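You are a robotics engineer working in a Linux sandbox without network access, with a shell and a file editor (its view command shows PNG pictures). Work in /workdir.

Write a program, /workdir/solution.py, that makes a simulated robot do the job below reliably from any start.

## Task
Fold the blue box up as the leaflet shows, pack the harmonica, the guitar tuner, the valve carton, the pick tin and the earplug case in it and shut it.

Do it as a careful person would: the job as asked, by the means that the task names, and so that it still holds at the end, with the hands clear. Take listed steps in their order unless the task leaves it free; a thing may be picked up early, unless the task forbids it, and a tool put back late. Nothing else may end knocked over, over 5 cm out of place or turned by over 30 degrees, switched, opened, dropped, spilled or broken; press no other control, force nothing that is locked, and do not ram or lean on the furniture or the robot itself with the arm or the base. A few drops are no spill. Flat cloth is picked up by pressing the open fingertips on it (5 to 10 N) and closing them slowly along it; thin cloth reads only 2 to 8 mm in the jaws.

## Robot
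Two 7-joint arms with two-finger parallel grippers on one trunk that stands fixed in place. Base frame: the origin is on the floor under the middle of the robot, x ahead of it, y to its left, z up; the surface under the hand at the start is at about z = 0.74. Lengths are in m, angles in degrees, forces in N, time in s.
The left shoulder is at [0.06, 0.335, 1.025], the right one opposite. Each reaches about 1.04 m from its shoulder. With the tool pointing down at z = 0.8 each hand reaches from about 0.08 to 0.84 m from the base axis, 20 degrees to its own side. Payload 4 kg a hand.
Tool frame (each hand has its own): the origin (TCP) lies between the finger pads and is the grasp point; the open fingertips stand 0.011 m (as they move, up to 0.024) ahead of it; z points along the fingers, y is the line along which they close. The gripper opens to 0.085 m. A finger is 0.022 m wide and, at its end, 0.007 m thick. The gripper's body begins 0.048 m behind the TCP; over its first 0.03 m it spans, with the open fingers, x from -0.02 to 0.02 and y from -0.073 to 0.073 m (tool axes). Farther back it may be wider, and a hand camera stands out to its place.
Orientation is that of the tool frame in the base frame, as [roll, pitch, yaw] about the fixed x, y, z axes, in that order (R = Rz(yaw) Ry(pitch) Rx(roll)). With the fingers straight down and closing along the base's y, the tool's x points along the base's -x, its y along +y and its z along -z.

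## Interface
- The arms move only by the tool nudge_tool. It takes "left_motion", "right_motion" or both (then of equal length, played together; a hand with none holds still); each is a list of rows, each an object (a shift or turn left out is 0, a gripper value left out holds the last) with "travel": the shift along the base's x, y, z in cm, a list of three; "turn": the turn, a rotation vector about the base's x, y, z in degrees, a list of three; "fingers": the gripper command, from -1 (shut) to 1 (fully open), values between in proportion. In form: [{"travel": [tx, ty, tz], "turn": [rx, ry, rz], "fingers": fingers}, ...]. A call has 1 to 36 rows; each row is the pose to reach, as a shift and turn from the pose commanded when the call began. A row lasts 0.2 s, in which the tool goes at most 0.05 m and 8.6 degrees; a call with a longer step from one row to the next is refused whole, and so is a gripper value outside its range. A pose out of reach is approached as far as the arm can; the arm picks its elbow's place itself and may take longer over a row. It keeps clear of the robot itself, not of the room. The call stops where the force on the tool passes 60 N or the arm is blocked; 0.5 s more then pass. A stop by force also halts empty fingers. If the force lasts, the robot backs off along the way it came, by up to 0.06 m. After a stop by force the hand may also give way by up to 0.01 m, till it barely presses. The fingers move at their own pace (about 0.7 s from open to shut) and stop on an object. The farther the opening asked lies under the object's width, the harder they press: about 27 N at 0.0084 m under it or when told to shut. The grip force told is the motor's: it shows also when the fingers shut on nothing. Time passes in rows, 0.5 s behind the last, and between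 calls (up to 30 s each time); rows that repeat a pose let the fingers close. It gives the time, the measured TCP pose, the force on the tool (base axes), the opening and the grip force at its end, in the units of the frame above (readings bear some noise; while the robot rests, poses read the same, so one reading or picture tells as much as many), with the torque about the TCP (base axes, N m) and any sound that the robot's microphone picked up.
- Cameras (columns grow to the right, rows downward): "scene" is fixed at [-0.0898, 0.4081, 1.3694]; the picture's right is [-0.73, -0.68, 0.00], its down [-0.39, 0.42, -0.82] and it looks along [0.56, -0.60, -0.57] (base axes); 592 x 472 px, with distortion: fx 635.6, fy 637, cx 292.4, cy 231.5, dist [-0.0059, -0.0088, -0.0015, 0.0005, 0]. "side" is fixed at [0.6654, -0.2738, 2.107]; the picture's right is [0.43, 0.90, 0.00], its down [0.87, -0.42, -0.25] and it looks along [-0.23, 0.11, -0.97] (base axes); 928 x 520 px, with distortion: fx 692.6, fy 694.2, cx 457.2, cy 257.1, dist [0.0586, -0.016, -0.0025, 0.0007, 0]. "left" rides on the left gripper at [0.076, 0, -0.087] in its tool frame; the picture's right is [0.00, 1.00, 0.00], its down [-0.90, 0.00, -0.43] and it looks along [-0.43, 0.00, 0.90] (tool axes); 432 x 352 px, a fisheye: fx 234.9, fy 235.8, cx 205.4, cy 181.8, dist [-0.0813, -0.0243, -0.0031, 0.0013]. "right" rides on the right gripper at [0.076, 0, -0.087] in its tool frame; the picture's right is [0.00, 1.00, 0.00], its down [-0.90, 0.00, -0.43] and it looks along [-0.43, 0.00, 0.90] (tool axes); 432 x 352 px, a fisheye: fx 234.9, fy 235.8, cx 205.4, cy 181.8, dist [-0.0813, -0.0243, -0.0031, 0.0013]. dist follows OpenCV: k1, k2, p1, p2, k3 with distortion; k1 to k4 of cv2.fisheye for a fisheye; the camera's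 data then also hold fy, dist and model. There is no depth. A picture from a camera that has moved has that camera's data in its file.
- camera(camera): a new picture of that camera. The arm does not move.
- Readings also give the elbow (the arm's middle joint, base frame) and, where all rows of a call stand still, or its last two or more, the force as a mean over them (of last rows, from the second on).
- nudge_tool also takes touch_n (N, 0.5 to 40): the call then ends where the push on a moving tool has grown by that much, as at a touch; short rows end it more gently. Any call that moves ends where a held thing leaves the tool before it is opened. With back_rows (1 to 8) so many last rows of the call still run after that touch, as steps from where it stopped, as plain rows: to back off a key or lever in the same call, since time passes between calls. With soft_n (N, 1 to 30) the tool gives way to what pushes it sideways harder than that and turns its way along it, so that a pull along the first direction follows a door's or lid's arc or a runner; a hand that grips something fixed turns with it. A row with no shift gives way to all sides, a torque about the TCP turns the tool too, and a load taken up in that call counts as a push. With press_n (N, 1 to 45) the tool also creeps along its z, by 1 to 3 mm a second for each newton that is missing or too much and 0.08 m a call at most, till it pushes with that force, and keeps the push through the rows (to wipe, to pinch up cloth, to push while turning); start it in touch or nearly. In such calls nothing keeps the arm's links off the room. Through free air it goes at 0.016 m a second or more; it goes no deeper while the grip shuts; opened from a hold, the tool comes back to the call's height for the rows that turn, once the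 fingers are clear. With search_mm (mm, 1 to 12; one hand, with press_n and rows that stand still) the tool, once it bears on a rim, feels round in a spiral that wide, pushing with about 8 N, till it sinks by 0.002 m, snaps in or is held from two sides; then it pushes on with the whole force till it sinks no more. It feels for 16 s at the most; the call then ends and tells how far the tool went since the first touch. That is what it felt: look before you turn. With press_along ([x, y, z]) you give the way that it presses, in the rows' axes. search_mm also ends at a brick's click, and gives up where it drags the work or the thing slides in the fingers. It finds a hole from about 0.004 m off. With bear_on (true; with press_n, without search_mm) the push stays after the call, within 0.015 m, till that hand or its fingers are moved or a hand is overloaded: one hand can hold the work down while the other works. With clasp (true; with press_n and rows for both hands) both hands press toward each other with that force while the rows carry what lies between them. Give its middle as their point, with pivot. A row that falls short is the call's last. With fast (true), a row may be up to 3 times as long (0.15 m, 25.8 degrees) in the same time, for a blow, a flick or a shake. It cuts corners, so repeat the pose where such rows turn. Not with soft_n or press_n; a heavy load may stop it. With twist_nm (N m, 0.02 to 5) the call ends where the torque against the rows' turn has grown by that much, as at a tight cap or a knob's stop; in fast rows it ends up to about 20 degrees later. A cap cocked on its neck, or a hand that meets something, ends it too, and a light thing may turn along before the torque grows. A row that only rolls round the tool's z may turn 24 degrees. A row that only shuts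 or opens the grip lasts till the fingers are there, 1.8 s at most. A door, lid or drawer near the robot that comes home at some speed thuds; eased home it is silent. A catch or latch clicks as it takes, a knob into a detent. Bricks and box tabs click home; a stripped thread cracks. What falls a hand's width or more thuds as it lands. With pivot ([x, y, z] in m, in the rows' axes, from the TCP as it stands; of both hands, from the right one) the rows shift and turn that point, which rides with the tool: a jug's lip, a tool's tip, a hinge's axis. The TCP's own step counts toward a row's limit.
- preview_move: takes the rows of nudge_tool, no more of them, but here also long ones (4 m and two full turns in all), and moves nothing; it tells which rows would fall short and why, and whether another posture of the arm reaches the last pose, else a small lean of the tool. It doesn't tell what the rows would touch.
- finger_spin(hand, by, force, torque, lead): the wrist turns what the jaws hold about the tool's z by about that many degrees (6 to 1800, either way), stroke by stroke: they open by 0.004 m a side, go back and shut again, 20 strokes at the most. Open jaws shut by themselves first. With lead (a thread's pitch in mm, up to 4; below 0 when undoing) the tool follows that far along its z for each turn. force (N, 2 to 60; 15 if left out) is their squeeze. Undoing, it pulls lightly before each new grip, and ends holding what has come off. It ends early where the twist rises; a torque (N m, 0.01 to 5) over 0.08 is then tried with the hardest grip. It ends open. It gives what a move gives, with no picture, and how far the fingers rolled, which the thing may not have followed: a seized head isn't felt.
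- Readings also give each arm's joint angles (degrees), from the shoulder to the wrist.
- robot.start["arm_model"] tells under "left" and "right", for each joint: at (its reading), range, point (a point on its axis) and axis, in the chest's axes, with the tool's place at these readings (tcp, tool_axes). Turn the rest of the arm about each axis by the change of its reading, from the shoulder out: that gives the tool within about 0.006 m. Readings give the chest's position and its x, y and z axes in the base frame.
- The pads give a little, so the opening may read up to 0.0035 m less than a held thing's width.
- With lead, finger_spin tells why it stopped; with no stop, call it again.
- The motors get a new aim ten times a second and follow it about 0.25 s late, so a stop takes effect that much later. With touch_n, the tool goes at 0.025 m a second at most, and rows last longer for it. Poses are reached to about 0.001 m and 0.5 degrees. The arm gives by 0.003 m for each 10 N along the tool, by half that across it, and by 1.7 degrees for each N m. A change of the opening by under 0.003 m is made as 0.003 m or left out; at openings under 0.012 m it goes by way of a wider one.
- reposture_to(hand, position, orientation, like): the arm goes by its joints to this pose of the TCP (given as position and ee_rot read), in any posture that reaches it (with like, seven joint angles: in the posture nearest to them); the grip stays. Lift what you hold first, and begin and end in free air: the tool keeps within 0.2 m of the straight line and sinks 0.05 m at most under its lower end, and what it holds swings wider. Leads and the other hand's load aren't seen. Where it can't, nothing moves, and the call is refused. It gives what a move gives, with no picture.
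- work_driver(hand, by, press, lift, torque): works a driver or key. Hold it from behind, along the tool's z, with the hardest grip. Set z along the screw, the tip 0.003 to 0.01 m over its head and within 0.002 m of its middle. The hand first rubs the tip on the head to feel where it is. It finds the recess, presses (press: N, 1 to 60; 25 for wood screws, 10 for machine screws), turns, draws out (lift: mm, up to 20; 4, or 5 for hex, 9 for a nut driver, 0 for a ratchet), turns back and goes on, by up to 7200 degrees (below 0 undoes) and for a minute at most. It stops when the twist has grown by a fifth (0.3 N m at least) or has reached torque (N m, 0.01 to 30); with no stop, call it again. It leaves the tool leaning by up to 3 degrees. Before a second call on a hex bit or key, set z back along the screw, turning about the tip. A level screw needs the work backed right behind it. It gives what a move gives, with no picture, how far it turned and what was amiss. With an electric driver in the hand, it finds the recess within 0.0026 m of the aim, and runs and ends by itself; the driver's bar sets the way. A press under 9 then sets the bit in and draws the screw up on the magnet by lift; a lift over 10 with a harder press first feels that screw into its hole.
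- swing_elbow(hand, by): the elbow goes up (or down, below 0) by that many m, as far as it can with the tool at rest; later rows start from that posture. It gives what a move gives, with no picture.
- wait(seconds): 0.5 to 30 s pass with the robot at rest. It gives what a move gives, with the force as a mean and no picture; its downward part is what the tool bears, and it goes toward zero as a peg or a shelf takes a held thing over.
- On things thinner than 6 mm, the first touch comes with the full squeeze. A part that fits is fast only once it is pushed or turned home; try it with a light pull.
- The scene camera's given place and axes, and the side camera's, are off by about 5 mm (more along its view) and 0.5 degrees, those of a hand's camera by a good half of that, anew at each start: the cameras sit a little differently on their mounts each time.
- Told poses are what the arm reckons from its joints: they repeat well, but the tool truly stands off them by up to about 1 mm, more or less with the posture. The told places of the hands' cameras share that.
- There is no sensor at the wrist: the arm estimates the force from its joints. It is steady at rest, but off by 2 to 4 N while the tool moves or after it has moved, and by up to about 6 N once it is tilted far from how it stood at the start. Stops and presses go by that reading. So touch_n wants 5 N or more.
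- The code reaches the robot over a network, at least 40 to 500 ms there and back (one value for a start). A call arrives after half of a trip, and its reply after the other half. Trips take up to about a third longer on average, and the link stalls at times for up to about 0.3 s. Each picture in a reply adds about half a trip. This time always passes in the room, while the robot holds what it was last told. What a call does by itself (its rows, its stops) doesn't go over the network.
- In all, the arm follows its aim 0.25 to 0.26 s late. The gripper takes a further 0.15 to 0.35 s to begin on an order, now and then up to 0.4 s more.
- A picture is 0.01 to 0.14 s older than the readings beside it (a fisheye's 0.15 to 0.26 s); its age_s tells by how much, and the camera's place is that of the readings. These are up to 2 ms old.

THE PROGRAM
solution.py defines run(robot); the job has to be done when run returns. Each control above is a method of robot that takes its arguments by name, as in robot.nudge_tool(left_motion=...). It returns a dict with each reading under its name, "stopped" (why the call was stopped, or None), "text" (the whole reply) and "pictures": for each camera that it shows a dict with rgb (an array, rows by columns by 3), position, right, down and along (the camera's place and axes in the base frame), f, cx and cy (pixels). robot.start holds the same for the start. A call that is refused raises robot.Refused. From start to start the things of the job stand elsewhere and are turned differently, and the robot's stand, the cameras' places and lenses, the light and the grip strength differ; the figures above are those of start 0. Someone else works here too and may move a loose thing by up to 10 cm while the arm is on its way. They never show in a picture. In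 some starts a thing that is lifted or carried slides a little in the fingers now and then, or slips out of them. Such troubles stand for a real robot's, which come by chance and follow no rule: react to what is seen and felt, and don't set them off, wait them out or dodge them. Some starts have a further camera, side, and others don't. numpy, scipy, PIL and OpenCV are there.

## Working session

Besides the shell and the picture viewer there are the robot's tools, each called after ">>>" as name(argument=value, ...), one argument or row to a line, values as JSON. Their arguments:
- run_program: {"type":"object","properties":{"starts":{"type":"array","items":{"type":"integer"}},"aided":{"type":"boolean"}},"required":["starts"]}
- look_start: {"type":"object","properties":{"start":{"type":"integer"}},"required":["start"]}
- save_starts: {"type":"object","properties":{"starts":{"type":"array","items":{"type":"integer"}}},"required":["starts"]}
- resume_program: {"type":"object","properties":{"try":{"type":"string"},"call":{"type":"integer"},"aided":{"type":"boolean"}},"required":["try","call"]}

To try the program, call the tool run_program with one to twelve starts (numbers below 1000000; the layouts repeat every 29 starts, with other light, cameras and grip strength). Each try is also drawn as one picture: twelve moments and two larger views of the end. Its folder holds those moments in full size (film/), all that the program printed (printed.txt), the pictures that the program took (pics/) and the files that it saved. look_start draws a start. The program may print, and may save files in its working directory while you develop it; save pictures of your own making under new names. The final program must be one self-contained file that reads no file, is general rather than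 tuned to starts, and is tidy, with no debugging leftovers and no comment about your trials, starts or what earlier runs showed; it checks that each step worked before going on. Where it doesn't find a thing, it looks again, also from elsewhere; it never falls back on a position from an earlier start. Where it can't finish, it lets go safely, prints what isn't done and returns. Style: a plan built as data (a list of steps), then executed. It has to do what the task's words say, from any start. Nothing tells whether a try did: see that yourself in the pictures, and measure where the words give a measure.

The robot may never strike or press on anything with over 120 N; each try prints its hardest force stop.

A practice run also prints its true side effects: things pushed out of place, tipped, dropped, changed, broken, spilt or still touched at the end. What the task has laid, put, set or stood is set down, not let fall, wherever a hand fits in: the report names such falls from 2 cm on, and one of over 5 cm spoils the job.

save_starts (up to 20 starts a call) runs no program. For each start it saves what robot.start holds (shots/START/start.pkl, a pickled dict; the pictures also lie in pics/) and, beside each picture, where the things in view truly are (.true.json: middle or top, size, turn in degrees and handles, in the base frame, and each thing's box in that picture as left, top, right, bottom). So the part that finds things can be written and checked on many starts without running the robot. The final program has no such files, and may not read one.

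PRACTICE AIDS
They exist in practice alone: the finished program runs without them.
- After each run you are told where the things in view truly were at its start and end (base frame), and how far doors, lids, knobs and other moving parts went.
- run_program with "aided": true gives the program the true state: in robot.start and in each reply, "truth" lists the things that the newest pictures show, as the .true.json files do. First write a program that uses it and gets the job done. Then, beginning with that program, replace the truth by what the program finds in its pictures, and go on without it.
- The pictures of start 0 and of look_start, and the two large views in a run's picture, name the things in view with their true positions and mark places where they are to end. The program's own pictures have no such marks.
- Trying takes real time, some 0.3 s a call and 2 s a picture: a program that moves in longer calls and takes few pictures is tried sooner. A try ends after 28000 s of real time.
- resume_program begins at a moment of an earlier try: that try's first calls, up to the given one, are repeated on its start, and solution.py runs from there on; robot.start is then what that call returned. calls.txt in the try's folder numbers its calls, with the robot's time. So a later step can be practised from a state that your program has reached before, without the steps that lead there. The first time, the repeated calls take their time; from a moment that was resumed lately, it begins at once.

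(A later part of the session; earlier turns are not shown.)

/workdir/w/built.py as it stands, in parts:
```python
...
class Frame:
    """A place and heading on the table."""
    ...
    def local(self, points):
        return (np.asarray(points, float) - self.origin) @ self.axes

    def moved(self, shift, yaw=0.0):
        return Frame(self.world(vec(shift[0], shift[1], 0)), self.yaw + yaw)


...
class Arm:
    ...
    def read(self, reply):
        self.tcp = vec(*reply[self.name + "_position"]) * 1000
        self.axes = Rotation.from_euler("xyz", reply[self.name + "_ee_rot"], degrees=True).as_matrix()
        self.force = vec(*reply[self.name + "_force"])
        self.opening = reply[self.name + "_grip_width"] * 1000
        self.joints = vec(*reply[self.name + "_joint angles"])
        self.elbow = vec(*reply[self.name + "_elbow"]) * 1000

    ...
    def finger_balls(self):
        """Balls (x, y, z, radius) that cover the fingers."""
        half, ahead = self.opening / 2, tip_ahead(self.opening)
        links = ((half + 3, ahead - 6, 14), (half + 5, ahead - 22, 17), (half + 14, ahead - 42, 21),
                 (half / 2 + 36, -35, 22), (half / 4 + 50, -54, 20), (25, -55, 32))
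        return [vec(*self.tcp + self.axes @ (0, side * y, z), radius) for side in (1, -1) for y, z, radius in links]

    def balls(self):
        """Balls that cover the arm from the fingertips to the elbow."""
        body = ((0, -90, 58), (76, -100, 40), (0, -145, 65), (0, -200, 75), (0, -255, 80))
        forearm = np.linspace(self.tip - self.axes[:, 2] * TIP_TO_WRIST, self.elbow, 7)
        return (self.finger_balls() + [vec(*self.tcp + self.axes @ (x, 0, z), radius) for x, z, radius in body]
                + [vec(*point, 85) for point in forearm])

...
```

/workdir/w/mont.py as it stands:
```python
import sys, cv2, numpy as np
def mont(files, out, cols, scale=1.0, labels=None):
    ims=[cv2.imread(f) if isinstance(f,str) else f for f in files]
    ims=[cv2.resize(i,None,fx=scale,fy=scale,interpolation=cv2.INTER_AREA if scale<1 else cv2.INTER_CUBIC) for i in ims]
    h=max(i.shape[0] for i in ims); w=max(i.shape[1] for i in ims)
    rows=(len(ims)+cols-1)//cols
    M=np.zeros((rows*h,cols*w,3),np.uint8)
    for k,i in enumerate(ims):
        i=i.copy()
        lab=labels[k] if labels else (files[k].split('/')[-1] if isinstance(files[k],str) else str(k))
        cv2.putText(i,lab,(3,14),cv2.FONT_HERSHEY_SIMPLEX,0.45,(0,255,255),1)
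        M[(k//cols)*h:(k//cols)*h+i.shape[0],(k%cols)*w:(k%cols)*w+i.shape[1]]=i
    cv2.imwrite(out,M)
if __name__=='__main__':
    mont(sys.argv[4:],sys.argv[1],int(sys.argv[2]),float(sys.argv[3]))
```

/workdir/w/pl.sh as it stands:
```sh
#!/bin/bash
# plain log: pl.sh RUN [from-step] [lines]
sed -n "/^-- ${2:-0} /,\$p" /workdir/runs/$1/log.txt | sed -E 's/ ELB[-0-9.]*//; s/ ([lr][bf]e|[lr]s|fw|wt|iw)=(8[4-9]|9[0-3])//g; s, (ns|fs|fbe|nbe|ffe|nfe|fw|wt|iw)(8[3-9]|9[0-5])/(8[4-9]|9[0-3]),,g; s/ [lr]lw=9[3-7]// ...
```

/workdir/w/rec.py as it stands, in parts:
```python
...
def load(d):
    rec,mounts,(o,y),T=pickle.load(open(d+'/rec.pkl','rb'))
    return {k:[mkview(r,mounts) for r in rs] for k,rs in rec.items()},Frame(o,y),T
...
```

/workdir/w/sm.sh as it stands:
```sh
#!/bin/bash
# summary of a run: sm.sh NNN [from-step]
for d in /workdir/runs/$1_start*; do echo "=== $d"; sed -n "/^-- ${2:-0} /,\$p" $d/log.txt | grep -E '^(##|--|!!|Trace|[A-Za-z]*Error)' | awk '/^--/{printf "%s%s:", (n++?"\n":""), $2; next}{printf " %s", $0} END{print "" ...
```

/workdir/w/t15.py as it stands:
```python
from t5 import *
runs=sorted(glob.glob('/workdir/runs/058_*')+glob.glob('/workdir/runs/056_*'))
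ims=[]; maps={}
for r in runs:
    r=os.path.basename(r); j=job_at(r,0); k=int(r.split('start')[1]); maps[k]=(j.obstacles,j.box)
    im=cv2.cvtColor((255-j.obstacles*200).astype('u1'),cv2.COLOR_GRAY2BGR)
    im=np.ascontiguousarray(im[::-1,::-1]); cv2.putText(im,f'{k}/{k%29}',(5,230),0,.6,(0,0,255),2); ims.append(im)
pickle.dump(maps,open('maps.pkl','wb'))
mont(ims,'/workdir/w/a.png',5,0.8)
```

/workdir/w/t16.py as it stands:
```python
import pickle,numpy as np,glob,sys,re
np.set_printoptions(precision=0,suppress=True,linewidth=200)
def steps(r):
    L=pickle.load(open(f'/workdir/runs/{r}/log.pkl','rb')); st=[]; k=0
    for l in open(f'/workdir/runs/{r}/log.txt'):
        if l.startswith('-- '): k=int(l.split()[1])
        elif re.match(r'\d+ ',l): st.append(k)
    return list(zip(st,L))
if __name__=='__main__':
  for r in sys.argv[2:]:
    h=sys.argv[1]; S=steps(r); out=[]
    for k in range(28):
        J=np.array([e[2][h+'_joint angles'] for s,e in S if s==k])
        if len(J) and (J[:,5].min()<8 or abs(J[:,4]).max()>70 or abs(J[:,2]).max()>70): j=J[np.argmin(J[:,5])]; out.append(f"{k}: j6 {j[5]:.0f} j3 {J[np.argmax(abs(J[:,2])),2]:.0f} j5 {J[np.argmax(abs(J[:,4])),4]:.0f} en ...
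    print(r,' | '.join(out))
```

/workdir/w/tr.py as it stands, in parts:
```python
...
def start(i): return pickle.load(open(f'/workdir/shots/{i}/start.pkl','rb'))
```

```bash
cd /workdir/w; python t15.py; python t16.py left 058_start113 058_start95 058_start87 058_start94 056_start20; cat rec.py | head -60
```

```text
058_start113 1: j6 -65 j3 81 j5 113 end [ 81. 112. -65.] | 2: j6 -73 j3 81 j5 116 end [ 78. 116. -73.] | 3: j6 -88 j3 93 j5 116 end [ 92. 108. -87.]
058_start95 3: j6 -9 j3 -24 j5 -25 end [-22. -25.  48.] | 5: j6 -8 j3 -24 j5 -25 end [-22. -25.  48.] | 6: j6 -9 j3 -24 j5 -25 end [-22. -25.  48.] | 11: j6 6 j3 -28 j5 -25 end [-23. -25.  48.] | 15: j6 -0 j3 -53 j5 -56 end [ 19. -37.  53.] | 21: j6 40 j3 23 j5 -116 end [ 22. -35.  50.] | 23: j6 44 j3 94 j5 -64 end [ 78. -37.  57.]
058_start87 3: j6 -1 j3 -34 j5 -15 end [-34. -15.  44.] | 5: j6 7 j3 -31 j5 -11 end [-31. -11.  48.] | 6: j6 7 j3 -32 j5 -11 end [-32. -10.  48.] | 21: j6 7 j3 -38 j5 -29 end [-20. -21.  47.] | 27: j6 1 j3 -56 j5 -23 end [-29. -16.  46.]
058_start94 3: j6 1 j3 -25 j5 -20 end [-25. -19.  46.] | 5: j6 1 j3 -25 j5 -19 end [-24. -19.  46.] | 6: j6 1 j3 -26 j5 -19 end [-26. -18.  46.] | 15: j6 4 j3 -50 j5 -28 end [ -7. -28.  48.] | 21: j6 8 j3 -36 j5 -50 end [ -8. -28.  50.] | 27: j6 28 j3 -28 j5 -90 end [  6. -34.  52.]
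056_start20 3: j6 -12 j3 -33 j5 -26 end [-33. -25.  44.] | 5: j6 -4 j3 -29 j5 -20 end [-29. -20.  49.] | 6: j6 -4 j3 -30 j5 -20 end [-30. -19.  49.] | 15: j6 7 j3 -53 j5 -27 end [-11. -27.  52.] | 21: j6 -28 j3 -49 j5 -31 end [-13. -29.  33.] | 26: j6 32 j3 107 j5 -57 end [106. -42.  42.] | 27: j6 25 j3 28 j5 -135 end [ 28. -28.  33.]
import sys,glob,json,time,pickle; sys.path.insert(0,'/workdir/w')
from dev import *
globals().update({k:v for k,v in M.__dict__.items() if not k.startswith('__')})
from mont import mont
def mkview(r,mounts):
    hand,rgb,lens,told,clear,T=r
    c=dict(lens,rgb=rgb,position=told[0]/1000,right=told[1][:,0],down=told[1][:,1],along=told[1][:,2])
    v=View(c,mounts[hand],[]); v.clear=clear; v.T=T; return v
def load(d):
    rec,mounts,(o,y),T=pickle.load(open(d+'/rec.pkl','rb'))
    return {k:[mkview(r,mounts) for r in rs] for k,rs in rec.items()},Frame(o,y),T
DIRS=sorted(glob.glob('/workdir/runs/045_*'))
def up(im): return np.ascontiguousarray(im[::-1,::-1])
```

View /workdir/w/a.png

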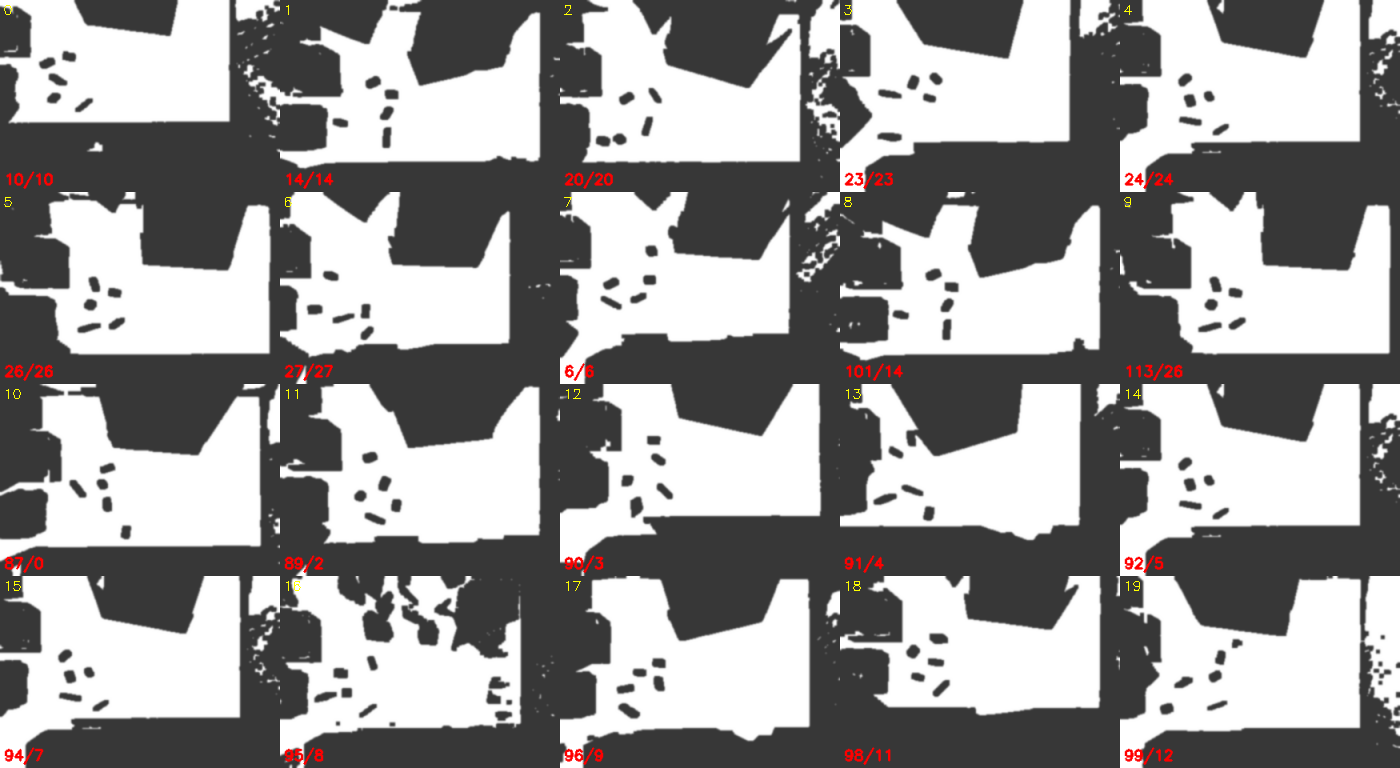

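```bash
cd /workdir/w; cat > t17.py <<'E'
from rec import *
def truth(k):
    T={}
    for f in glob.glob(f'/workdir/shots/{k}/**/*.true.json',recursive=True):
        d=json.load(open(f)); d=d if isinstance(d,list) else d.get('things',d)
        for x in d: T[x['name']]=x
    return T
if __name__=='__main__':
  T=truth(4); print([ (n,t) for n,t in T.items() if not n.startswith('blue box ') ])
  for k in range(29):
    T=truth(k); l=[t for n,t in T.items() if 'leaflet' in n]
    if not l: print(k,'none',list(T)); continue
    l=l[0]; F=Frame(np.array(l['centre'])*1000,l['yaw'])
    print(k,F.origin,l['yaw'],l['size'],[ (n[:3],*(np.array(T[n]['centre'][:2])*1000).round().astype(int).tolist()) for n in THINGS if n in T],[n for n in T if n not in THINGS and 'blue' not in n and 'leaflet' not in n])
E
python t17.py | cut -c1-1800
```

```text
[('blue box', {'name': 'blue box', 'centre': [0.447, -0.155, 0.741], 'size': [0.193, 0.163, 0.003], 'yaw': 160.0, 'tilt': 0, 'foot_top_z': [0.74, 0.743], 'box': [-21, 32, 51, 163]}), ('harmonica', {'name': 'harmonica', 'centre': [0.464, 0.22, 0.749], 'size': [0.102, 0.028, 0.019], 'yaw': -112.0, 'tilt': 0, 'foot_top_z': [0.74, 0.759], 'box': [111, 50, 188, 100]}), ('guitar tuner', {'name': 'guitar tuner', 'centre': [0.714, 0.23, 0.748], 'size': [0.07, 0.036, 0.017], 'yaw': -170.0, 'tilt': 0, 'foot_top_z': [0.74, 0.757], 'box': [151, 205, 181, 245]}), ('valve carton', {'name': 'valve carton', 'centre': [0.425, 0.341, 0.752], 'size': [0.07, 0.025, 0.025], 'yaw': 114.0, 'tilt': 0, 'foot_top_z': [0.74, 0.765], 'box': [210, 27, 269, 66]}), ('pick tin', {'name': 'pick tin', 'centre': [0.356, 0.138, 0.749], 'size': [0.059, 0.041, 0.018], 'yaw': 169.0, 'tilt': 0, 'foot_top_z': [0.74, 0.758], 'box': [78, -1, 123, 45]}), ('earplug case', {'name':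 'earplug case', 'centre': [0.643, 0.299, 0.749], 'size': [0.048, 0.034, 0.019], 'yaw': -119.0, 'tilt': 0, 'foot_top_z': [0.74, 0.759], 'box': [188, 173, 225, 207]}), ('box leaflet', {'name': 'box leaflet', 'centre': [0.779, -0.057, 0.873], 'size': [0.42, 0.193, 0.265], 'yaw': -73.0, 'tilt': 0, 'foot_top_z': [0.74, 1.005], 'box': [-22, 179, 165, 384]})]
0 [ 752. -189.  873.] -95.0 [0.42, 0.193, 0.265] [('gui', 574, 54), ('val', 400, 49), ('pic', 271, -41), ('ear', 495, 74), ('har', 475, 194)] []
1 none ['blue box', 'harmonica', 'blue box inside', 'guitar tuner', 'valve carton', 'pick tin', 'earplug case', 'orange t-shirt', 'card tray', 'blue box front wall', 'blue box wall top', 'folded orange t-shirt', 'blue box inner wall', 'blue box left front ear', 'blue box left side']
2 [ 788. -244.  873.] -83.0 [0.42, 0.193, 0.265] [('gui', 623, 138), ('val', 494, 63), ('pic', 389, 8), ('ear', 436, 181), ('har', 328, 112)] ['orange t-shirt']
3 none ['blue box', 'harmonica', 'blue box inside', 'guitar tuner', 'valve carton', 'pick tin', 'earplug case', 'blue box right side', 'blue box right back ear', 'folded orange t-shirt', 'blue box right front ear', 'blue box back wall', 'blue box front wall', 'blue box wall top', 'blue box inner wall']
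4 [779. -57. 873.] -73.0 [0.42, 0.193, 0.265] [('gui', 714, 230), ('val', 425, 341), ('pic', 356, 138), ('ear', 643, 299), ('har', 464, 220)] []
5 none ['blue box', 'harmonica', 'blue box inside', 'guitar tuner', 'valve carton', 'pick tin', 'earplug case', 'orange t-shirt', 'blue box left side', 'blue box left back ear', 'card tray', 'blue box back wall', 'blue box left front ear', 'blue box front wall', 'blue box wall top', 'folded orange t-shirt']
6 none ['blue box', 'harmonica', 'blue box inside', 'guitar tuner', 'valve carton', 'pick tin', 'earplug case', 'blue box left side', 'blue box front wall', 'blue box left front ear', 'blue box wall top', 'blue box inner wall', 'blue box back wall', 'blue box left back ear', 'blue box right side', 'blue box right front ear']
7 none ['blue box', 'harmonica', 'blue box inside', 'guitar tuner', 'valve carton', 'pick tin', 'earplug case', 'folded orange t-shirt', 'blue box back wall', 'blue box left side', 'blue box left back ear', 'blue box right side', 'orange t-shirt', 'blue box front wall', 'blue box right back ear']
8 [744. -53. 873.] -96.0 [0.42, 0.193, 0.265] [('gui', 558, 131), ('val', 397, 346), ('pic', 507, 279), ('ear', 414, 251), ('har', 327, 153)] []
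9 [ 806. -188.  873.] -77.0 [0.42, 0.193, 0.265] [('gui', 436, 252), ('val', 459, 86), ('pic', 557, 87), ('ear', 513, 181), ('har', 334, 234)] ['folded orange t-shirt']
10 none ['blue box', 'harmonica', 'blue box inside', 'guitar tuner', 'valve carton', 'pick tin', 'earplug case', 'blue box right side', 'blue box right back ear', 'blue box right front ear', 'blue box back wall', 'blue box front wall', 'blue box right lid wing', 'blue box wall top', 'blue box inner wall', 'blue box lid']
11 none ['blue box', 'harmonica', 'blue box inside', 'guitar tuner', 'valve carton', 'pick tin', 'earplug case', 'blue box left side', 'blue box back wall', 'blue box front wall', 'blue box right side', 'blue box left back ear', 'blue box wall top', 'blue box left front ear', 'blue box inner wall', 'blue box right back ear']
12 none ['blue box', 'harmonica', 'blue box inside', 'guitar tuner', 'valve carton', 'pick tin', 'earplug case', 'orange t-shirt', 'folded orange t-shirt', 'blue box front wall', 'card tray', 'blue box right side', 'blue box wall top', 'blue box right front ear', 'blue box inner wall']
13 none ['blue box', 'harmonica', 'blue box inside', 'guitar tuner', 'valve carton', 'pick tin', 'earplug case', 'blue box front wall', 'blue box wall top', 'blue box inner wall', 'blue box right front ear', 'blue box left front ear', 'blue box right side', 'blue box left side', 'blue box back wall', 'blue box right back ear']
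14 none ['blue box', 'harmonica', 'blue box inside', 'guitar tuner', 'valve carton', 'pick tin', 'earplug case', 'orange t-shirt', 'blue box left side', 'blue box front wall', 'card tray', 'blue box left front ear', 'folded orange t-shirt', 'blue box wall top', 'blue box inner wall', 'blue box back wall']
15 none ['blue box', 'harmonica', 'blue box inside', 'guitar tuner', 'valve carton', 'pick tin', 'earplug case', 'blue box front wall', 'blue box wall top', 'blue box left front ear', 'blue box inner wall', 'blue box left side', 'blue box right front ear', 'blue box right side', 'blue box back wall', 'blue box left back ear']
16 none ['blue box', 'harmonica', 'blue box inside', 'guitar tuner', 'valve carton', 'pick tin', 'earplug case', 'folded orange t-shirt', 'orange t-shirt', 'card tray', 'blue box front wall', 'blue box right side', 'blue box back wall', 'blue box wall top', 'blue box left side']
17 none ['blue box', 'harmonica', 'blue box inside', 'guitar tuner', 'valve carton', 'pick tin', 'earplug case', 'blue box right front ear', 'folded orange t-shirt', 'blue box right side', 'blue box front wall', 'blue box wall top', 'blue box inner wall', 'blue box right back ear', 'blue box back wall']
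18 none ['blue box', 'harmonica', 'blue box inside', 'guitar tuner', 'valve carton', 'pick tin', 'earplug case', 'blue box right side', 'blue box right front ear', 'blue box right back ear', 'blue box front wall', 'blue box back wall', 'blue box wall top', 'blue box inner wall', 'blue box left side', 'blue box right lid wing']
19 none ['blue box', 'harmonica', 'blue box inside', 'guitar tuner', 'valve carton', 'pick tin', 'earplug case', 'blue box right side', 'blue box right back ear', 'blue box back wall', 'blue box right front ear', 'blue box front wall', 'folded orange t-shirt', 'blue box wall top', 'blue box right lid wing', 'blue box left side']
20 [ 702. -166.  873.] -106.0 [0.42, 0.193, 0.265] [('gui', 503, 256), ('val', 512, 111), ('pic', 296, 363), ('ear', 305, 284), ('har', 367, 153)] ['orange t-shirt', 'card tray', 'folded orange t-shirt']
21 none ['blue box', 'harmonica', 'blue box inside', 'guitar tuner', 'valve carton', 'pick tin', 'earplug case', 'blue box back wall', 'blue box left side', 'blue box front wall', 'blue box left back ear', 'blue box right side', 'blue box wall top', 'blue box left front ear', 'blue box right back ear', 'blue box inner wall']
22 none ['blue box', 'harmonica', 'blue box inside', 'guitar tuner', 'valve carton', 'pick tin', 'earplug case', 'blue box left side', 'folded orange t-shirt', 'blue box front wall', 'blue box back wall', 'blue box wall top', 'blue box left front ear', 'blue box left back ear', 'blue box right side']
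23 none ['blue box', 'harmonica', 'blue box inside', 'guitar tuner', 'valve carton', 'pick tin', 'earplug case', 'blue box right front ear', 'blue box wall top', 'blue box front wall', 'blue box inner wall', 'folded orange t-shirt', 'blue box right side', 'orange t-shirt', 'card tray']
24 none ['blue box', 'harmonica', 'blue box inside', 'guitar tuner', 'valve carton', 'pick tin', 'earplug case', 'blue box right side', 'blue box right front ear', 'blue box front wall', 'blue box right back ear', 'blue box wall top', 'blue box inner wall', 'blue box back wall', 'folded orange t-shirt', 'blue box left side']
25 none ['blue box', 'harmonica', 'blue box inside', 'guitar tuner', 'valve carton', 'pick tin', 'earplug case', 'blue box right side', 'blue box right front ear', 'blue box front wall', 'blue box right back ear', 'blue box back wall', 'blue box wall top', 'blue box inner wall', 'blue box left side', 'blue box left front ear']
26 [ 708. -335.  873.] -94.0 [0.42, 0.193, 0.265] [('gui', 528, 109), ('val', 343, -4), ('pic', 487, 8), ('ear', 431, 124), ('har', 321, 132)] ['orange t-shirt']
27 none ['blue box', 'harmonica', 'blue box inside', 'guitar tuner', 'valve carton', 'pick tin', 'earplug case', 'blue box front wall', 'blue box wall top', 'blue box inner wall', 'blue box left front ear', 'blue box right front ear', 'blue box left side', 'blue box right side', 'folded orange t-shirt', 'orange t-shirt']
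28 none ['blue box', 'harmonica', 'blue box inside', 'guitar tuner', 'valve carton', 'pick tin', 'earplug case', 'blue box back wall', 'blue box left back ear', 'blue box left side', 'blue box lid', 'blue box right back ear', 'blue box left lid wing', 'blue box right side', 'blue box front wall', 'blue box left front ear']
```

```bash
cd /workdir; ls runs/058_start91; ls runs | sed 's/.*start//' | awk '{print $1%29}' | sort -n | uniq -c | tr '\n' ' '; ls runs/058_start91/pics | head -20; ls -d runs/045_*; grep -l leaflet runs/*/pics/*.json | head
```

```text
calls.txt
film
film.png
log.pkl
log.txt
pics
printed.txt
solution.py
     11 0      41 1       1 2       3 3       1 4       1 5       2 6       1 7       1 8       2 9       2 10       1 11       1 12       4 14       6 16       1 18       1 19       3 20       1 23       3 24       2 26       1 27 000_left.json
000_left.png
000_right.json
000_right.png
000_scene.json
000_scene.png
000_side.json
000_side.png
006_right.json
006_right.png
010_right.json
010_right.png
016_right.json
016_right.png
020_right.json
020_right.png
024_right.json
024_right.png
029_left.json
029_left.png
runs/045_start32
runs/045_start38
runs/045_start43
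runs/045_start45
runs/045_start47
runs/045_start48
runs/045_start49
runs/045_start53
```

```bash
cd /workdir/w; python - <<'E'
from t16 import *
for r in ('058_start113','056_start26'):
    S=steps(r); print(r)
    for s,e in S:
        if s in (1,2): o=e[2]; print(s,e[0][:5],np.array(o['left_position'])*1000,np.array(o['left_ee_rot']),np.array(o['left_joint angles']),np.array(o['left_elbow'])*1000,'R',np.array(o['right_elbow'])*1000)
E
./sm.sh 058 0 200 | grep -A4 start113; grep -n "stopped\|meet" ../runs/056_start26/log.txt ../runs/056_start14/log.txt | head
```

```text
058_start113
1 nudge [337. -88. 962.] [155.  -0.   9.] [ 32.  20. -21. 107.  -9.  33. -53.] [ 181.  261. 1422.] R [ 303. -522. 1310.]
1 nudge [ 212. -316.  770.] [-145.    2. -170.] [ 85.  51.  14.  99.  64. -11.  24.] [  94.    4. 1289.] R [ 302. -521. 1311.]
1 nudge [ 212. -316.  770.] [-145.    2. -170.] [ 85.  51.  14.  99.  64. -11.  24.] [  94.    4. 1289.] R [ 304. -531. 1303.]
1 nudge [ 212. -316.  766.] [-145.    2. -170.] [ 86.  52.  15.  99.  63. -12.  25.] [  91.    1. 1285.] R [ 304. -531. 1303.]
1 nudge [ 220. -315.  762.] [-144.    0. -172.] [ 83.  52.  15.  99.  64. -15.  26.] [ 104.    0. 1282.] R [ 304. -531. 1302.]
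1 nudge [ 231. -312.  791.] [-145.    1. -171.] [76. 48.  4. 98. 82. -7. 13.] [ 142.   28. 1306.] R [ 304. -531. 1302.]
1 nudge [ 213. -314.  791.] [-145.    2. -170.] [81. 48.  8. 99. 75. -6. 16.] [ 112.   21. 1306.] R [ 304. -531. 1302.]
1 nudge [ 213. -316.  766.] [-145.    2. -170.] [ 86.  52.  16.  99.  66. -12.  21.] [  87.   -0. 1285.] R [ 304. -531. 1302.]
1 nudge [ 223. -314.  762.] [-144.    1. -170.] [ 86.  52.  18.  99.  65. -15.  23.] [  91.   -3. 1280.] R [ 304. -531. 1302.]
1 nudge [ 246. -310.  798.] [-145.    1. -170.] [78. 48.  9. 98. 91. -9.  3.] [ 132.   27. 1308.] R [ 304. -531. 1302.]
1 nudge [ 305. -304.  789.] [-144.    2. -170.] [ 71.  50.   8.  95.  90. -13.   9.] [ 171.   28. 1296.] R [ 304. -531. 1302.]
1 wait [ 306. -304.  788.] [-145.    2. -170.] [ 71.  50.   8.  95.  90. -13.   9.] [ 172.   27. 1295.] R [ 304. -531. 1302.]
1 nudge [ 252. -310.  825.] [-145.    2. -170.] [ 82.  45.  16.  97. 103. -14. -11.] [ 109.   35. 1320.] R [ 304. -531. 1302.]
1 nudge [332. -99. 957.] [155.  -5.   1.] [ 102.   38.   80.  109.  113.  -63. -176.] [  18.   71. 1354.] R [ 304. -531. 1302.]
1 nudge [333. -98. 957.] [155.  -4.   1.] [ 101.   38.   81.  109.  112.  -65. -175.] [  19.   67. 1351.] R [ 304. -531. 1302.]
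1 nudge [333. -99. 957.] [155.  -4.   1.] [ 101.   38.   81.  109.  112.  -65. -175.] [  19.   67. 1351.] R [ 304. -531. 1302.]
1 nudge [333. -99. 957.] [155.  -4.   1.] [ 101.   38.   81.  109.  112.  -65. -175.] [  19.   67. 1351.] R [ 102. -369. 1442.]
1 wait [333. -99. 957.] [155.  -4.   1.] [ 101.   38.   81.  109.  112.  -65. -175.] [  19.   67. 1351.] R [ 103. -370. 1442.]
1 wait [333. -99. 957.] [155.  -4.   1.] [ 101.   38.   81.  109.  112.  -65. -175.] [  19.   67. 1351.] R [ 103. -370. 1442.]
2 nudge [332. -99. 957.] [155.  -4.   1.] [ 101.   38.   81.  109.  112.  -65. -175.] [  19.   67. 1351.] R [ 223. -503. 1372.]
2 nudge [333. -99. 957.] [155.  -4.   1.] [ 101.   38.   81.  109.  112.  -65. -175.] [  19.   67. 1351.] R [ 223. -501. 1373.]
2 nudge [333. -99. 957.] [155.  -4.   1.] [ 101.   38.   81.  109.  112.  -65. -175.] [  19.   67. 1351.] R [ 259. -436. 1380.]
2 nudge [333. -99. 957.] [155.  -4.   1.] [ 101.   38.   81.  109.  112.  -65. -175.] [  19.   67. 1351.] R [ 260. -436. 1379.]
2 nudge [381. -20. 962.] [155.   0.   0.] [  85.   36.   78.  108.  116.  -73. -165.] [  93.   82. 1364.] R [ 260. -436. 1379.]
2 nudge [381. -20. 962.] [155.   0.   0.] [  85.   36.   78.  108.  116.  -73. -165.] [  92.   82. 1363.] R [ 106. -355. 1442.]
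2 wait [381. -20. 962.] [155.   0.   0.] [  85.   36.   78.  108.  116.  -73. -165.] [  92.   82. 1363.] R [ 106. -355. 1442.]
2 wait [381. -20. 962.] [155.   0.   0.] [  85.   36.   78.  108.  116.  -73. -165.] [  92.   82. 1363.] R [ 106. -355. 1442.]
056_start26
1 nudge [337. -89. 962.] [155.  -0.   9.] [ 32.  20. -22. 107.  -9.  33. -54.] [ 182.  261. 1422.] R [ 306. -522. 1307.]
1 nudge [ 217. -326.  875.] [-180.    2. -168.] [ 66.  65. -44.  39.  41.  86.  77.] [ 221.  -14. 1206.] R [ 305. -521. 1309.]
1 nudge [337. -88. 962.] [155.   0.   9.] [ 31.  20. -22. 107.  -9.  34. -54.] [ 184.  262. 1421.] R [ 305. -521. 1308.]
1 nudge [337. -88. 962.] [155.   0.   9.] [ 31.  20. -22. 107.  -9.  34. -53.] [ 184.  262. 1421.] R [ 106. -372. 1441.]
1 wait [337. -88. 962.] [155.   0.   9.] [ 31.  20. -22. 107.  -9.  34. -53.] [ 184.  262. 1421.] R [ 106. -372. 1441.]
1 wait [337. -88. 962.] [155.   0.   9.] [ 31.  20. -22. 107.  -9.  34. -53.] [ 184.  262. 1421.] R [ 106. -372. 1441.]
1 nudge [337. -88. 962.] [155.   0.   9.] [ 31.  20. -22. 107.  -9.  34. -53.] [ 183.  262. 1421.] R [ 304. -522. 1309.]
1 nudge [ 217. -327.  875.] [-180.    2. -169.] [ 66.  65. -45.  39.  42.  86.  76.] [ 224.  -13. 1205.] R [ 304. -522. 1309.]
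1 nudge [337. -87. 963.] [155.   0.   9.] [ 29.  20. -25. 107.  -7.  34. -55.] [ 187.  266. 1421.] R [ 304. -522. 1309.]
1 nudge [337. -88. 963.] [155.   0.   9.] [ 29.  20. -25. 107.  -7.  34. -55.] [ 187.  265. 1421.] R [ 106. -371. 1441.]
1 wait [337. -88. 963.] [155.   0.   9.] [ 29.  20. -25. 107.  -7.  34. -55.] [ 187.  266. 1421.] R [ 106. -371. 1441.]
1 wait [337. -88. 963.] [155.   0.   9.] [ 29.  20. -25. 107.  -7.  34. -55.] [ 187.  265. 1421.] R [ 106. -371. 1441.]
1 nudge [337. -88. 963.] [155.   0.   9.] [ 29.  20. -25. 107.  -7.  34. -55.] [ 187.  265. 1421.] R [ 305. -521. 1308.]
1 nudge [ 216. -326.  876.] [-180.    1. -168.] [ 65.  65. -46.  39.  42.  86.  76.] [ 225.  -13. 1204.] R [ 305. -521. 1309.]
1 nudge [338. -87. 962.] [155.   0.   9.] [ 28.  20. -26. 107.  -7.  33. -55.] [ 189.  268. 1420.] R [ 305. -521. 1309.]
1 nudge [337. -87. 962.] [155.   0.   9.] [ 28.  20. -26. 107.  -7.  33. -55.] [ 189.  267. 1420.] R [ 105. -371. 1441.]
1 wait [337. -87. 962.] [155.   0.   9.] [ 28.  20. -26. 107.  -7.  33. -55.] [ 189.  267. 1420.] R [ 105. -371. 1441.]
1 wait [337. -87. 962.] [155.   0.   9.] [ 28.  20. -26. 107.  -7.  33. -55.] [ 189.  267. 1420.] R [ 105. -371. 1441.]
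=== /workdir/runs/058_start113
0: box(381,-304,189) err(-0.1,-0.8,-0.1) 0.06 0.05
1: box(383,-303,188) err(0.1,-1.0,-0.2) 0.07 0.07
2: box(391,-241,180) err(0.1,-1.0,0.2) 0.07 0.07
3: !! Failed: the left hand was stopped: of reach box(391,-241,180) err(-0.1,-1.0,0.3) 0.07 0.07 fs-1/0 !! Failed: the left hand was stopped: of reach box(391,-241,180) err(0.1,-1.0,0.3) 0.07 0.07 fs-
../runs/056_start26/log.txt:31:38  L[165.5  -2.8 110.9] F[-1  0  0] box[0.8 1.6]-0  left hand out of reach, approached as far as the arm can: row 25 (row 25: the arm would meet the other arm; sh
../runs/056_start26/log.txt:32:!! Failed: the left hand was stopped: out of reach
../runs/056_start26/log.txt:40:46  L[165.5  -2.5 111.1] F[-1  0  0] box[0.6 1.5]-0  left hand out of reach, approached as far as the arm can: row 25 (row 25: the arm would meet the other arm; sh
../runs/056_start26/log.txt:41:!! Failed: the left hand was stopped: out of reach
../runs/056_start26/log.txt:49:54  L[166.   -2.8 111.6] F[ 0 -1  0] box[0.4 1.6]0  left hand out of reach, approached as far as the arm can: row 25 (row 25: the arm would meet the other arm; sh
../runs/056_start26/log.txt:50:!! Failed: the left hand was stopped: out of reach
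../runs/056_start14/log.txt:41:48  L[155.1 -18.  117.6] F[-1 -4  0] box[1.  0.5]-0  left hand out of reach, approached as far as the arm can: row 24 (row 24: the arm would meet the other arm; sh
../runs/056_start14/log.txt:42:!! Failed: the left hand was stopped: out of reach
../runs/056_start14/log.txt:50:56  L[153.1 -19.1 118.9] F[ 1 -3 -1] box[0.8 0.6]-0  left hand out of reach, approached as far as the arm can: row 24 (row 24: the arm would meet the other arm; sh
../runs/056_start14/log.txt:51:!! Failed: the left hand was stopped: out of reach
```

```bash
cd /workdir/w; python - <<'E'
from t16 import *
import os
for h in ('left','right'):
    A=[]
    for r in sorted(glob.glob('/workdir/runs/05[68]_*')):
        r=os.path.basename(r); S=steps(r)
        for k in range(1,28):
            J=[e[2][h+'_joint angles'] for s,e in S if s==k]
            if J: A.append((r,k,*J[-1]))
    J=np.array([a[2:] for a in A]); print(h); print(np.percentile(J,[0,1,3,50,97,99,100],axis=0))
st=pickle.load(open('/workdir/shots/1/start.pkl','rb')); print(st['arm_model']['left']['range'])
E
./pl.sh 058_start95 21 40
```

```text
left
[[ -25.   -3.  -70.   34.  -42.  -87. -175.]
 [ -20.    0.  -54.   75.  -37.   29.  -67.]
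 [ -16.    5.  -46.   85.  -36.   34.  -52.]
 [   1.   22.  -26.  104.  -18.   47.  -15.]
 [  30.   37.   20.  125.    8.   57.   11.]
 [  81.   42.   74.  130.   23.   65.   14.]
 [ 131.   61.  106.  132.  116.   80.   25.]]
right
[[-41.   3. -54.  71. -18.  61. -48.]
 [-33.   5. -50.  75. -15.  62. -33.]
 [-30.   8. -48.  78. -13.  62. -31.]
 [ 14.  18.  -1.  97.   0.  66. -13.]
 [ 42.  28.  30. 110.  18.  78.   7.]
 [ 42.  39.  33. 112.  28.  79.  11.]
 [ 47.  40.  38. 116.  29.  79.  20.]]
[[-175.0, 175.0], [-126.0, 126.0], [-175.0, 175.0], [2.0, 145.0], [-175.0, 175.0], [-117.0, 117.0], [-175.0, 175.0]]
-- 21 fold up the back wall
348 R[-0.3 306. 100.1] F[0 -2 1] w62.3 box[0.5 -1. ]1 lf=52
349 L[-20.9 33.8 14.5] F[-2 2 -2] box[0.5 -1. ]1 lf=52
350 L[-20.3 33.9 5.5] F[-2 0 17] box[0.5 -1. ]1 lf=52
351 R[-0.4 305.8 21.2] F[-1 0 1] w62.3 box[0.5 -1. ]1 lf=52
352 R[-0.7 286.7 21.1] F[-2 -1 3] w2.8 box[0.5 -1. ]1 lf=89
353 R[-0.2 222.1 165.8] F[-1 -4 -4] w2.8 box[0.5 -1. ]-0 bw=38 lid=10 lf=55
354 R[-0. 124.1 217.2] F[1 -3 -9] w2.8 box[-0.2 0.2]1 bw=70 lf=44
355 R[-0.1 107.7 220. ] F[1 -2 -7] w3.2 box[-0.2 0.2]1 bw=75 lf=43 right hand out of reach, approached as far as the arm can: row 2 (row 2: the arm would meet the other arm; sho
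!! Failed: the right hand was stopped: out of reach
356 L[8.9 -211.6 200.1] F[-2 3 -2] box[-0.8 -53.9]1/tilt7 bw=52 lid=5 lf=60
357 R[-1. 106.3 223.1] F[0 -1 -1] w70.0 box[-1.4 -56.8]1 lid=-1 lf=52
358 R[10. 69.6 221.1] F[-2 -2 1] box[-1.4 -56.8]1 lid=-1 lf=52
359 box[-1.4 -56.8]1 lid=-1 lf=52
361 box[-1.4 -56.8]1 lid=-1 lf=52
## box(411,35,193) err(-0.4,-0.6,0.1) out 0.11 0.11 fwg96/96 nw99/97 flap43/52 bw23/52 lid0/-1
== 21: call 362 t=908 wall=1309 lid=-1 lf=52
-- 22 pack the guitar tuner
363 R[9.7 269.4 251.2] F[-1 -1 0] box[0.4 0.6]-0 lid=-1 lf=52
364 L[-80.9 -39. 285.9] F[-2 1 -3] box[0.4 0.6]-0 lid=-1 lf=52
365 box[0.4 0.6]-0 lid=-1 lf=52
## see300 0.85 [-1 2]
367 L[-137.4 -55.5 136.3] F[-2 0 -3] w85.1 box[0.4 0.6]-0 lid=-1 lf=52
368 box[0.4 0.6]-0 lid=-1 lf=52
## see120 0.90 [-2 0]
370 L[-167.9 -61.2 62.4] F[-2 -1 -1] w85.1 box[0.4 0.6]-0 lid=-1 lf=52
371 box[0.4 0.6]-0 lid=-1 lf=52
## see120 0.85 [-2 0]
373 L[-167.4 -61.2 29.6] F[-1 0 -2] w50.4 box[0.4 0.6]-0 lid=-1 lf=52
374 L[-167.3 -61.6 4.1] F[-2 0 -1] w50.0 box[0.4 0.6]-0 lid=-1 lf=52
375 L[-167.6 -61.3 2.6] F[-1 0 -1] w36.0 box[0.4 0.6]-0 lid=-1 lf=52
376 L[-167.6 -61. 10.8] F[0 1 -3] w36.0 box[0.4 0.6]-0 lid=-1 lf=52
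377 L[-25.1 -18.3 75.3] F[-3 0 -3] w36.0 box[0.4 0.6]-0
378 box[0.4 0.6]-0
## held guitar tuner [-2.7 -0.1 -6. ] tilt 0 w36.0
380 L[-24.7 -18.8 22.3] F[-2 0 -3] w36.0 box[0.4 0.6]-0 bw=24
381 L[-24.8 -18.2 6.3] F[-3 1 -3] w36.0 box[0.4 0.6]-0 bw=24
382 L[-24.9 -18.3 7.3] F[-3 1 -3] w42.7 box[0.4 0.6]-0 bw=24
383 L[-25.3 -18.3 74.6] F[-2 -1 -3] w42.7 box[0.4 0.6]-0
384 L[8.7 -210.7 200.5] F[0 2 -2] box[0.4 0.6]-0 lid=-1 lf=52
```

```bash
cd /workdir/w; cp -r . /workdir/w_bak_$(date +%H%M) 2>/dev/null; du -sh /workdir/w_bak_*; cat > rp.py <<'E'
"""replays the pictures of a fresh run as Views"""
from rec import *
from PIL import Image
import re,os
ST=pickle.load(open('/workdir/shots/1/start.pkl','rb'))
def entries(r):
    L=pickle.load(open(f'/workdir/runs/{r}/log.pkl','rb')); ns=[]; k=0
    for l in open(f'/workdir/runs/{r}/log.txt'):
        if l.startswith('-- '): k=int(l.split()[1])
        elif re.match(r'\d+ ',l): ns.append((int(l.split()[0]),k))
    return {n:(k,e) for (n,k),e in zip(ns,L)}
def pictures(r,steps=None,hand=None):
    E=entries(r); arms={h:Arm(h,ST) for h in HANDS}; T={}
    fs={int(os.path.basename(f).split('_')[0]):f for f in glob.glob(f'/workdir/runs/{r}/pics/*_left.png')+glob.glob(f'/workdir/runs/{r}/pics/*_right.png')}
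    for n in sorted(fs):
        if n-1 not in E: continue
        k,e=E[n-1]; h=fs[n].split('_')[-1][:-4]
        for m in (n-1,n+1):
            if m in E:
                for x in E[m][1][2].get('truth',[]):
                    if m<n or x['name'] not in T: T[x['name']]=x
        if steps is not None and k not in steps or hand and h!=hand: continue
        for a in arms.values(): a.read(e[2])
        c=json.load(open(fs[n][:-4]+'.json')); c['rgb']=np.array(Image.open(fs[n]).convert('RGB'))
        yield n,k,h,c,arms[h].finger_balls()+arms[OTHER[h]].balls(),dict(T),arms[h].opening
def final_truth(r):
    T={}
    for n,(k,e) in sorted(entries(r).items()):
        for x in e[2].get('truth',[]): T.setdefault(x['name'],x)
    return T
RUNS=[os.path.basename(r) for r in sorted(glob.glob('/workdir/runs/05[68]_*'))]
if __name__=='__main__':
    for r in RUNS:
        T=final_truth(r); l=T['box leaflet']; F=Frame(np.array(l['centre'])*1000,l['yaw']+90); F=F.moved((-96.5,0))
        print(r,F.origin[:2],F.yaw,[(n[:3],*F.local(np.array(T[n]['centre'])*1000)[:2].round().astype(int).tolist()) for n in THINGS if n in T and F.local(np.array(T[n]['centre'])*1000)[0]>-130],len(list(pictures(r,[0]))))
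E
python rp.py
```

```text
221M	/workdir/w_bak_0642Traceback (most recent call last):
  File "/workdir/w/rp.py", line 34, in <module>
    T=final_truth(r); l=T['box leaflet']; F=Frame(np.array(l['centre'])*1000,l['yaw']+90); F=F.moved((-96.5,0))
                        ~^^^^^^^^^^^^^^^
KeyError: 'box leaflet'
```

```bash
cd /workdir/w; rm -rf /workdir/w_bak_0642/states; python - <<'E'
from rp import *
for r in RUNS:
    T=final_truth(r); ls=[n for n in T if 'leafl' in n]
    if not ls: print(r,'none',[n for n in T if 'blue' not in n]); continue
    l=T[ls[0]]; F=Frame(np.array(l['centre'])*1000,l['yaw']+90); F=F.moved((-96.5,0))
    print(r,ls,F.origin[:2],F.yaw,[(n[:3],*F.local(np.array(T[n]['centre'])*1000)[:2].round().astype(int).tolist()) for n in THINGS if n in T and F.local(np.array(T[n]['centre'])*1000)[0]>-130],len(list(pictures(r,[0]))))
E
```

```text
056_start10 none ['harmonica', 'guitar tuner', 'valve carton', 'pick tin', 'earplug case', 'orange t-shirt', 'folded orange t-shirt', 'card tray']
056_start14 ['box leaflet'] [ 611.  -306.7] 13.0 [('gui', 63, 421), ('val', -97, 389), ('pic', -17, 343), ('ear', -91, 617)] 4
056_start20 ['box leaflet'] [ 609.2 -139.4] -16.0 [] 6
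056_start23 ['box leaflet'] [729.  -33.2] -10.0 [] 6
056_start24 ['box leaflet'] [ 760.6 -211.1] 3.0 [('gui', -71, 174), ('pic', -2, 284)] 6
056_start26 ['box leaflet'] [ 611.7 -328.3] -4.0 [('gui', -114, 430)] 4
056_start27 ['box leaflet'] [ 620.6 -175.6] -2.0 [('ear', -68, 500)] 4
056_start6 ['box leaflet'] [ 668.7 -187.3] -4.0 [('ear', -2, 318)] 5
058_start101 ['box leaflet'] [ 611.  -306.7] 13.0 [('gui', 63, 421), ('val', -97, 389), ('pic', -17, 343), ('ear', -91, 617)] 7
058_start113 ['box leaflet'] [ 611.7 -328.3] -4.0 [('gui', -114, 430)] 6
058_start87 ['box leaflet'] [ 655.9 -180.6] -5.0 [('gui', -102, 227)] 3
058_start89 ['box leaflet'] [ 692.2 -255.8] 7.0 [('gui', -21, 399)] 6
058_start90 ['box leaflet'] [ 778.6 -204.9] -12.0 [] 7
058_start91 ['box leaflet'] [686.7 -85.2] 17.0 [('gui', 118, 293), ('val', -126, 484), ('ear', 71, 380), ('har', -124, 357)] 3
058_start92 ['box leaflet'] [ 690.  -176.7] 13.0 [('gui', 26, 361), ('val', -50, 393), ('ear', -125, 360)] 6
058_start94 ['box leaflet'] [ 739.  -121.2] -10.0 [] 6
058_start95 ['box leaflet'] [648.  -42.9] -6.0 [('gui', -108, 164)] 7
058_start96 ['box leaflet'] [ 712.  -209.7] 13.0 [('pic', -84, 324), ('ear', -106, 425)] 6
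058_start98 ['box leaflet'] [ 749.2 -249.2] -7.0 [('val', -118, 330)] 7
058_start99 ['box leaflet'] [715.2 -22.2] -7.0 [] 7
```

```bash
cd /workdir/runs/058_start91; head -32 calls.txt | cut -c1-100; head -24 log.txt | cut -c1-100; ls pics | grep png | tr '\n' ' ' | cut -c1-600
```

```text
1 4.8 s reposture_to
2 9.8 s reposture_to
3 11.8 s nudge_tool
4 13.1 s wait
5 13.3 s camera
6 20.2 s nudge_tool
7 21.4 s wait
8 21.6 s camera
9 28.9 s nudge_tool
10 30.7 s swing_elbow
11 32.2 s nudge_tool
12 33.5 s wait
13 33.7 s camera
14 37.3 s nudge_tool
15 38.5 s wait
16 38.7 s camera
17 42.4 s nudge_tool
18 43.6 s wait
19 43.8 s camera
20 46.2 s nudge_tool
21 50.2 s nudge_tool
22 51.4 s wait
23 51.6 s camera
24 55.2 s nudge_tool
25 56.4 s wait
26 56.6 s camera
27 62.7 s nudge_tool
28 63.9 s wait
29 64.1 s camera
30 67.7 s nudge_tool
31 68.9 s wait
32 69.1 s camera
-- 0 find the blank
1  box[ 447. -155.]160 
2  box[ 447. -155.]160 
3  R[ 499.9 -246.4  289.1] F[ 0  0 -1] box[ 447. -155.]160 
4  box[ 447. -155.]160 
6  R[ -0.4 -24.  148.8] F[ 0  0 -1] box[-2.9  4.3]-0 
7  box[-2.9  4.3]-0 
9  R[ -8.8  62.1 212.5] F[-1  0  0] box[-2.9  4.3]-0 
10  box[-2.9  4.3]-0 SWING  right hand out of reach, approached as far as the arm can: row 1
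11  R[-10.   70.5 219. ] F[ 0  0 -1] box[-2.9  4.3]-0 
12  box[-2.9  4.3]-0 
14  R[ -0.3 210.  218.9] F[ 1  0 -1] box[-2.9  4.3]-0 
15  box[-2.9  4.3]-0 
17  R[  9.7  70.  219.1] F[1 0 0] box[-2.9  4.3]-0 
18  box[-2.9  4.3]-0 
20  R[ 10.5 270.1 249.9] F[0 0 0] box[-2.9  4.3]-0 
21  L[ -9.6 -60.1 219. ] F[ 0 -1  1] box[-2.9  4.3]-0 
22  box[-2.9  4.3]-0 
24  L[   0.2 -108.4  128.8] F[ 0 -1  0] box[-2.9  4.3]-0 
25  box[-2.9  4.3]-0 
27  L[  -0.3 -104.1  189.1] F[-1 -2  0] box[-2.9  4.3]-0 
28  box[-2.9  4.3]-0 
30  L[  9.7 -60.5 218.9] F[-1 -1  1] box[-2.9  4.3]-0 
31  box[-2.9  4.3]-0 
000_left.png 000_right.png 000_scene.png 000_side.png 006_right.png 010_right.png 016_right.png 020_right.png 024_right.png 029_left.png 033_left.png 037_left.png 041_left.png 046_left.png 049_right.png 073_left.png 075_right.png 085_left.png 087_right.png 109_left.png 111_right.png 115_left.png 117_right.png 129_left.png 132_right.png 143_left.png 145_right.png 157_left.png 159_right.png 171_left.png 173_right.png 177_left.png 179_right.png 190_left.png 192_right.png 202_left.png 204_right.png 227_left.png 229_right.png 244_left.png 246_right.png 250_left.png 252_right.png 292_left.png 294_ri
```

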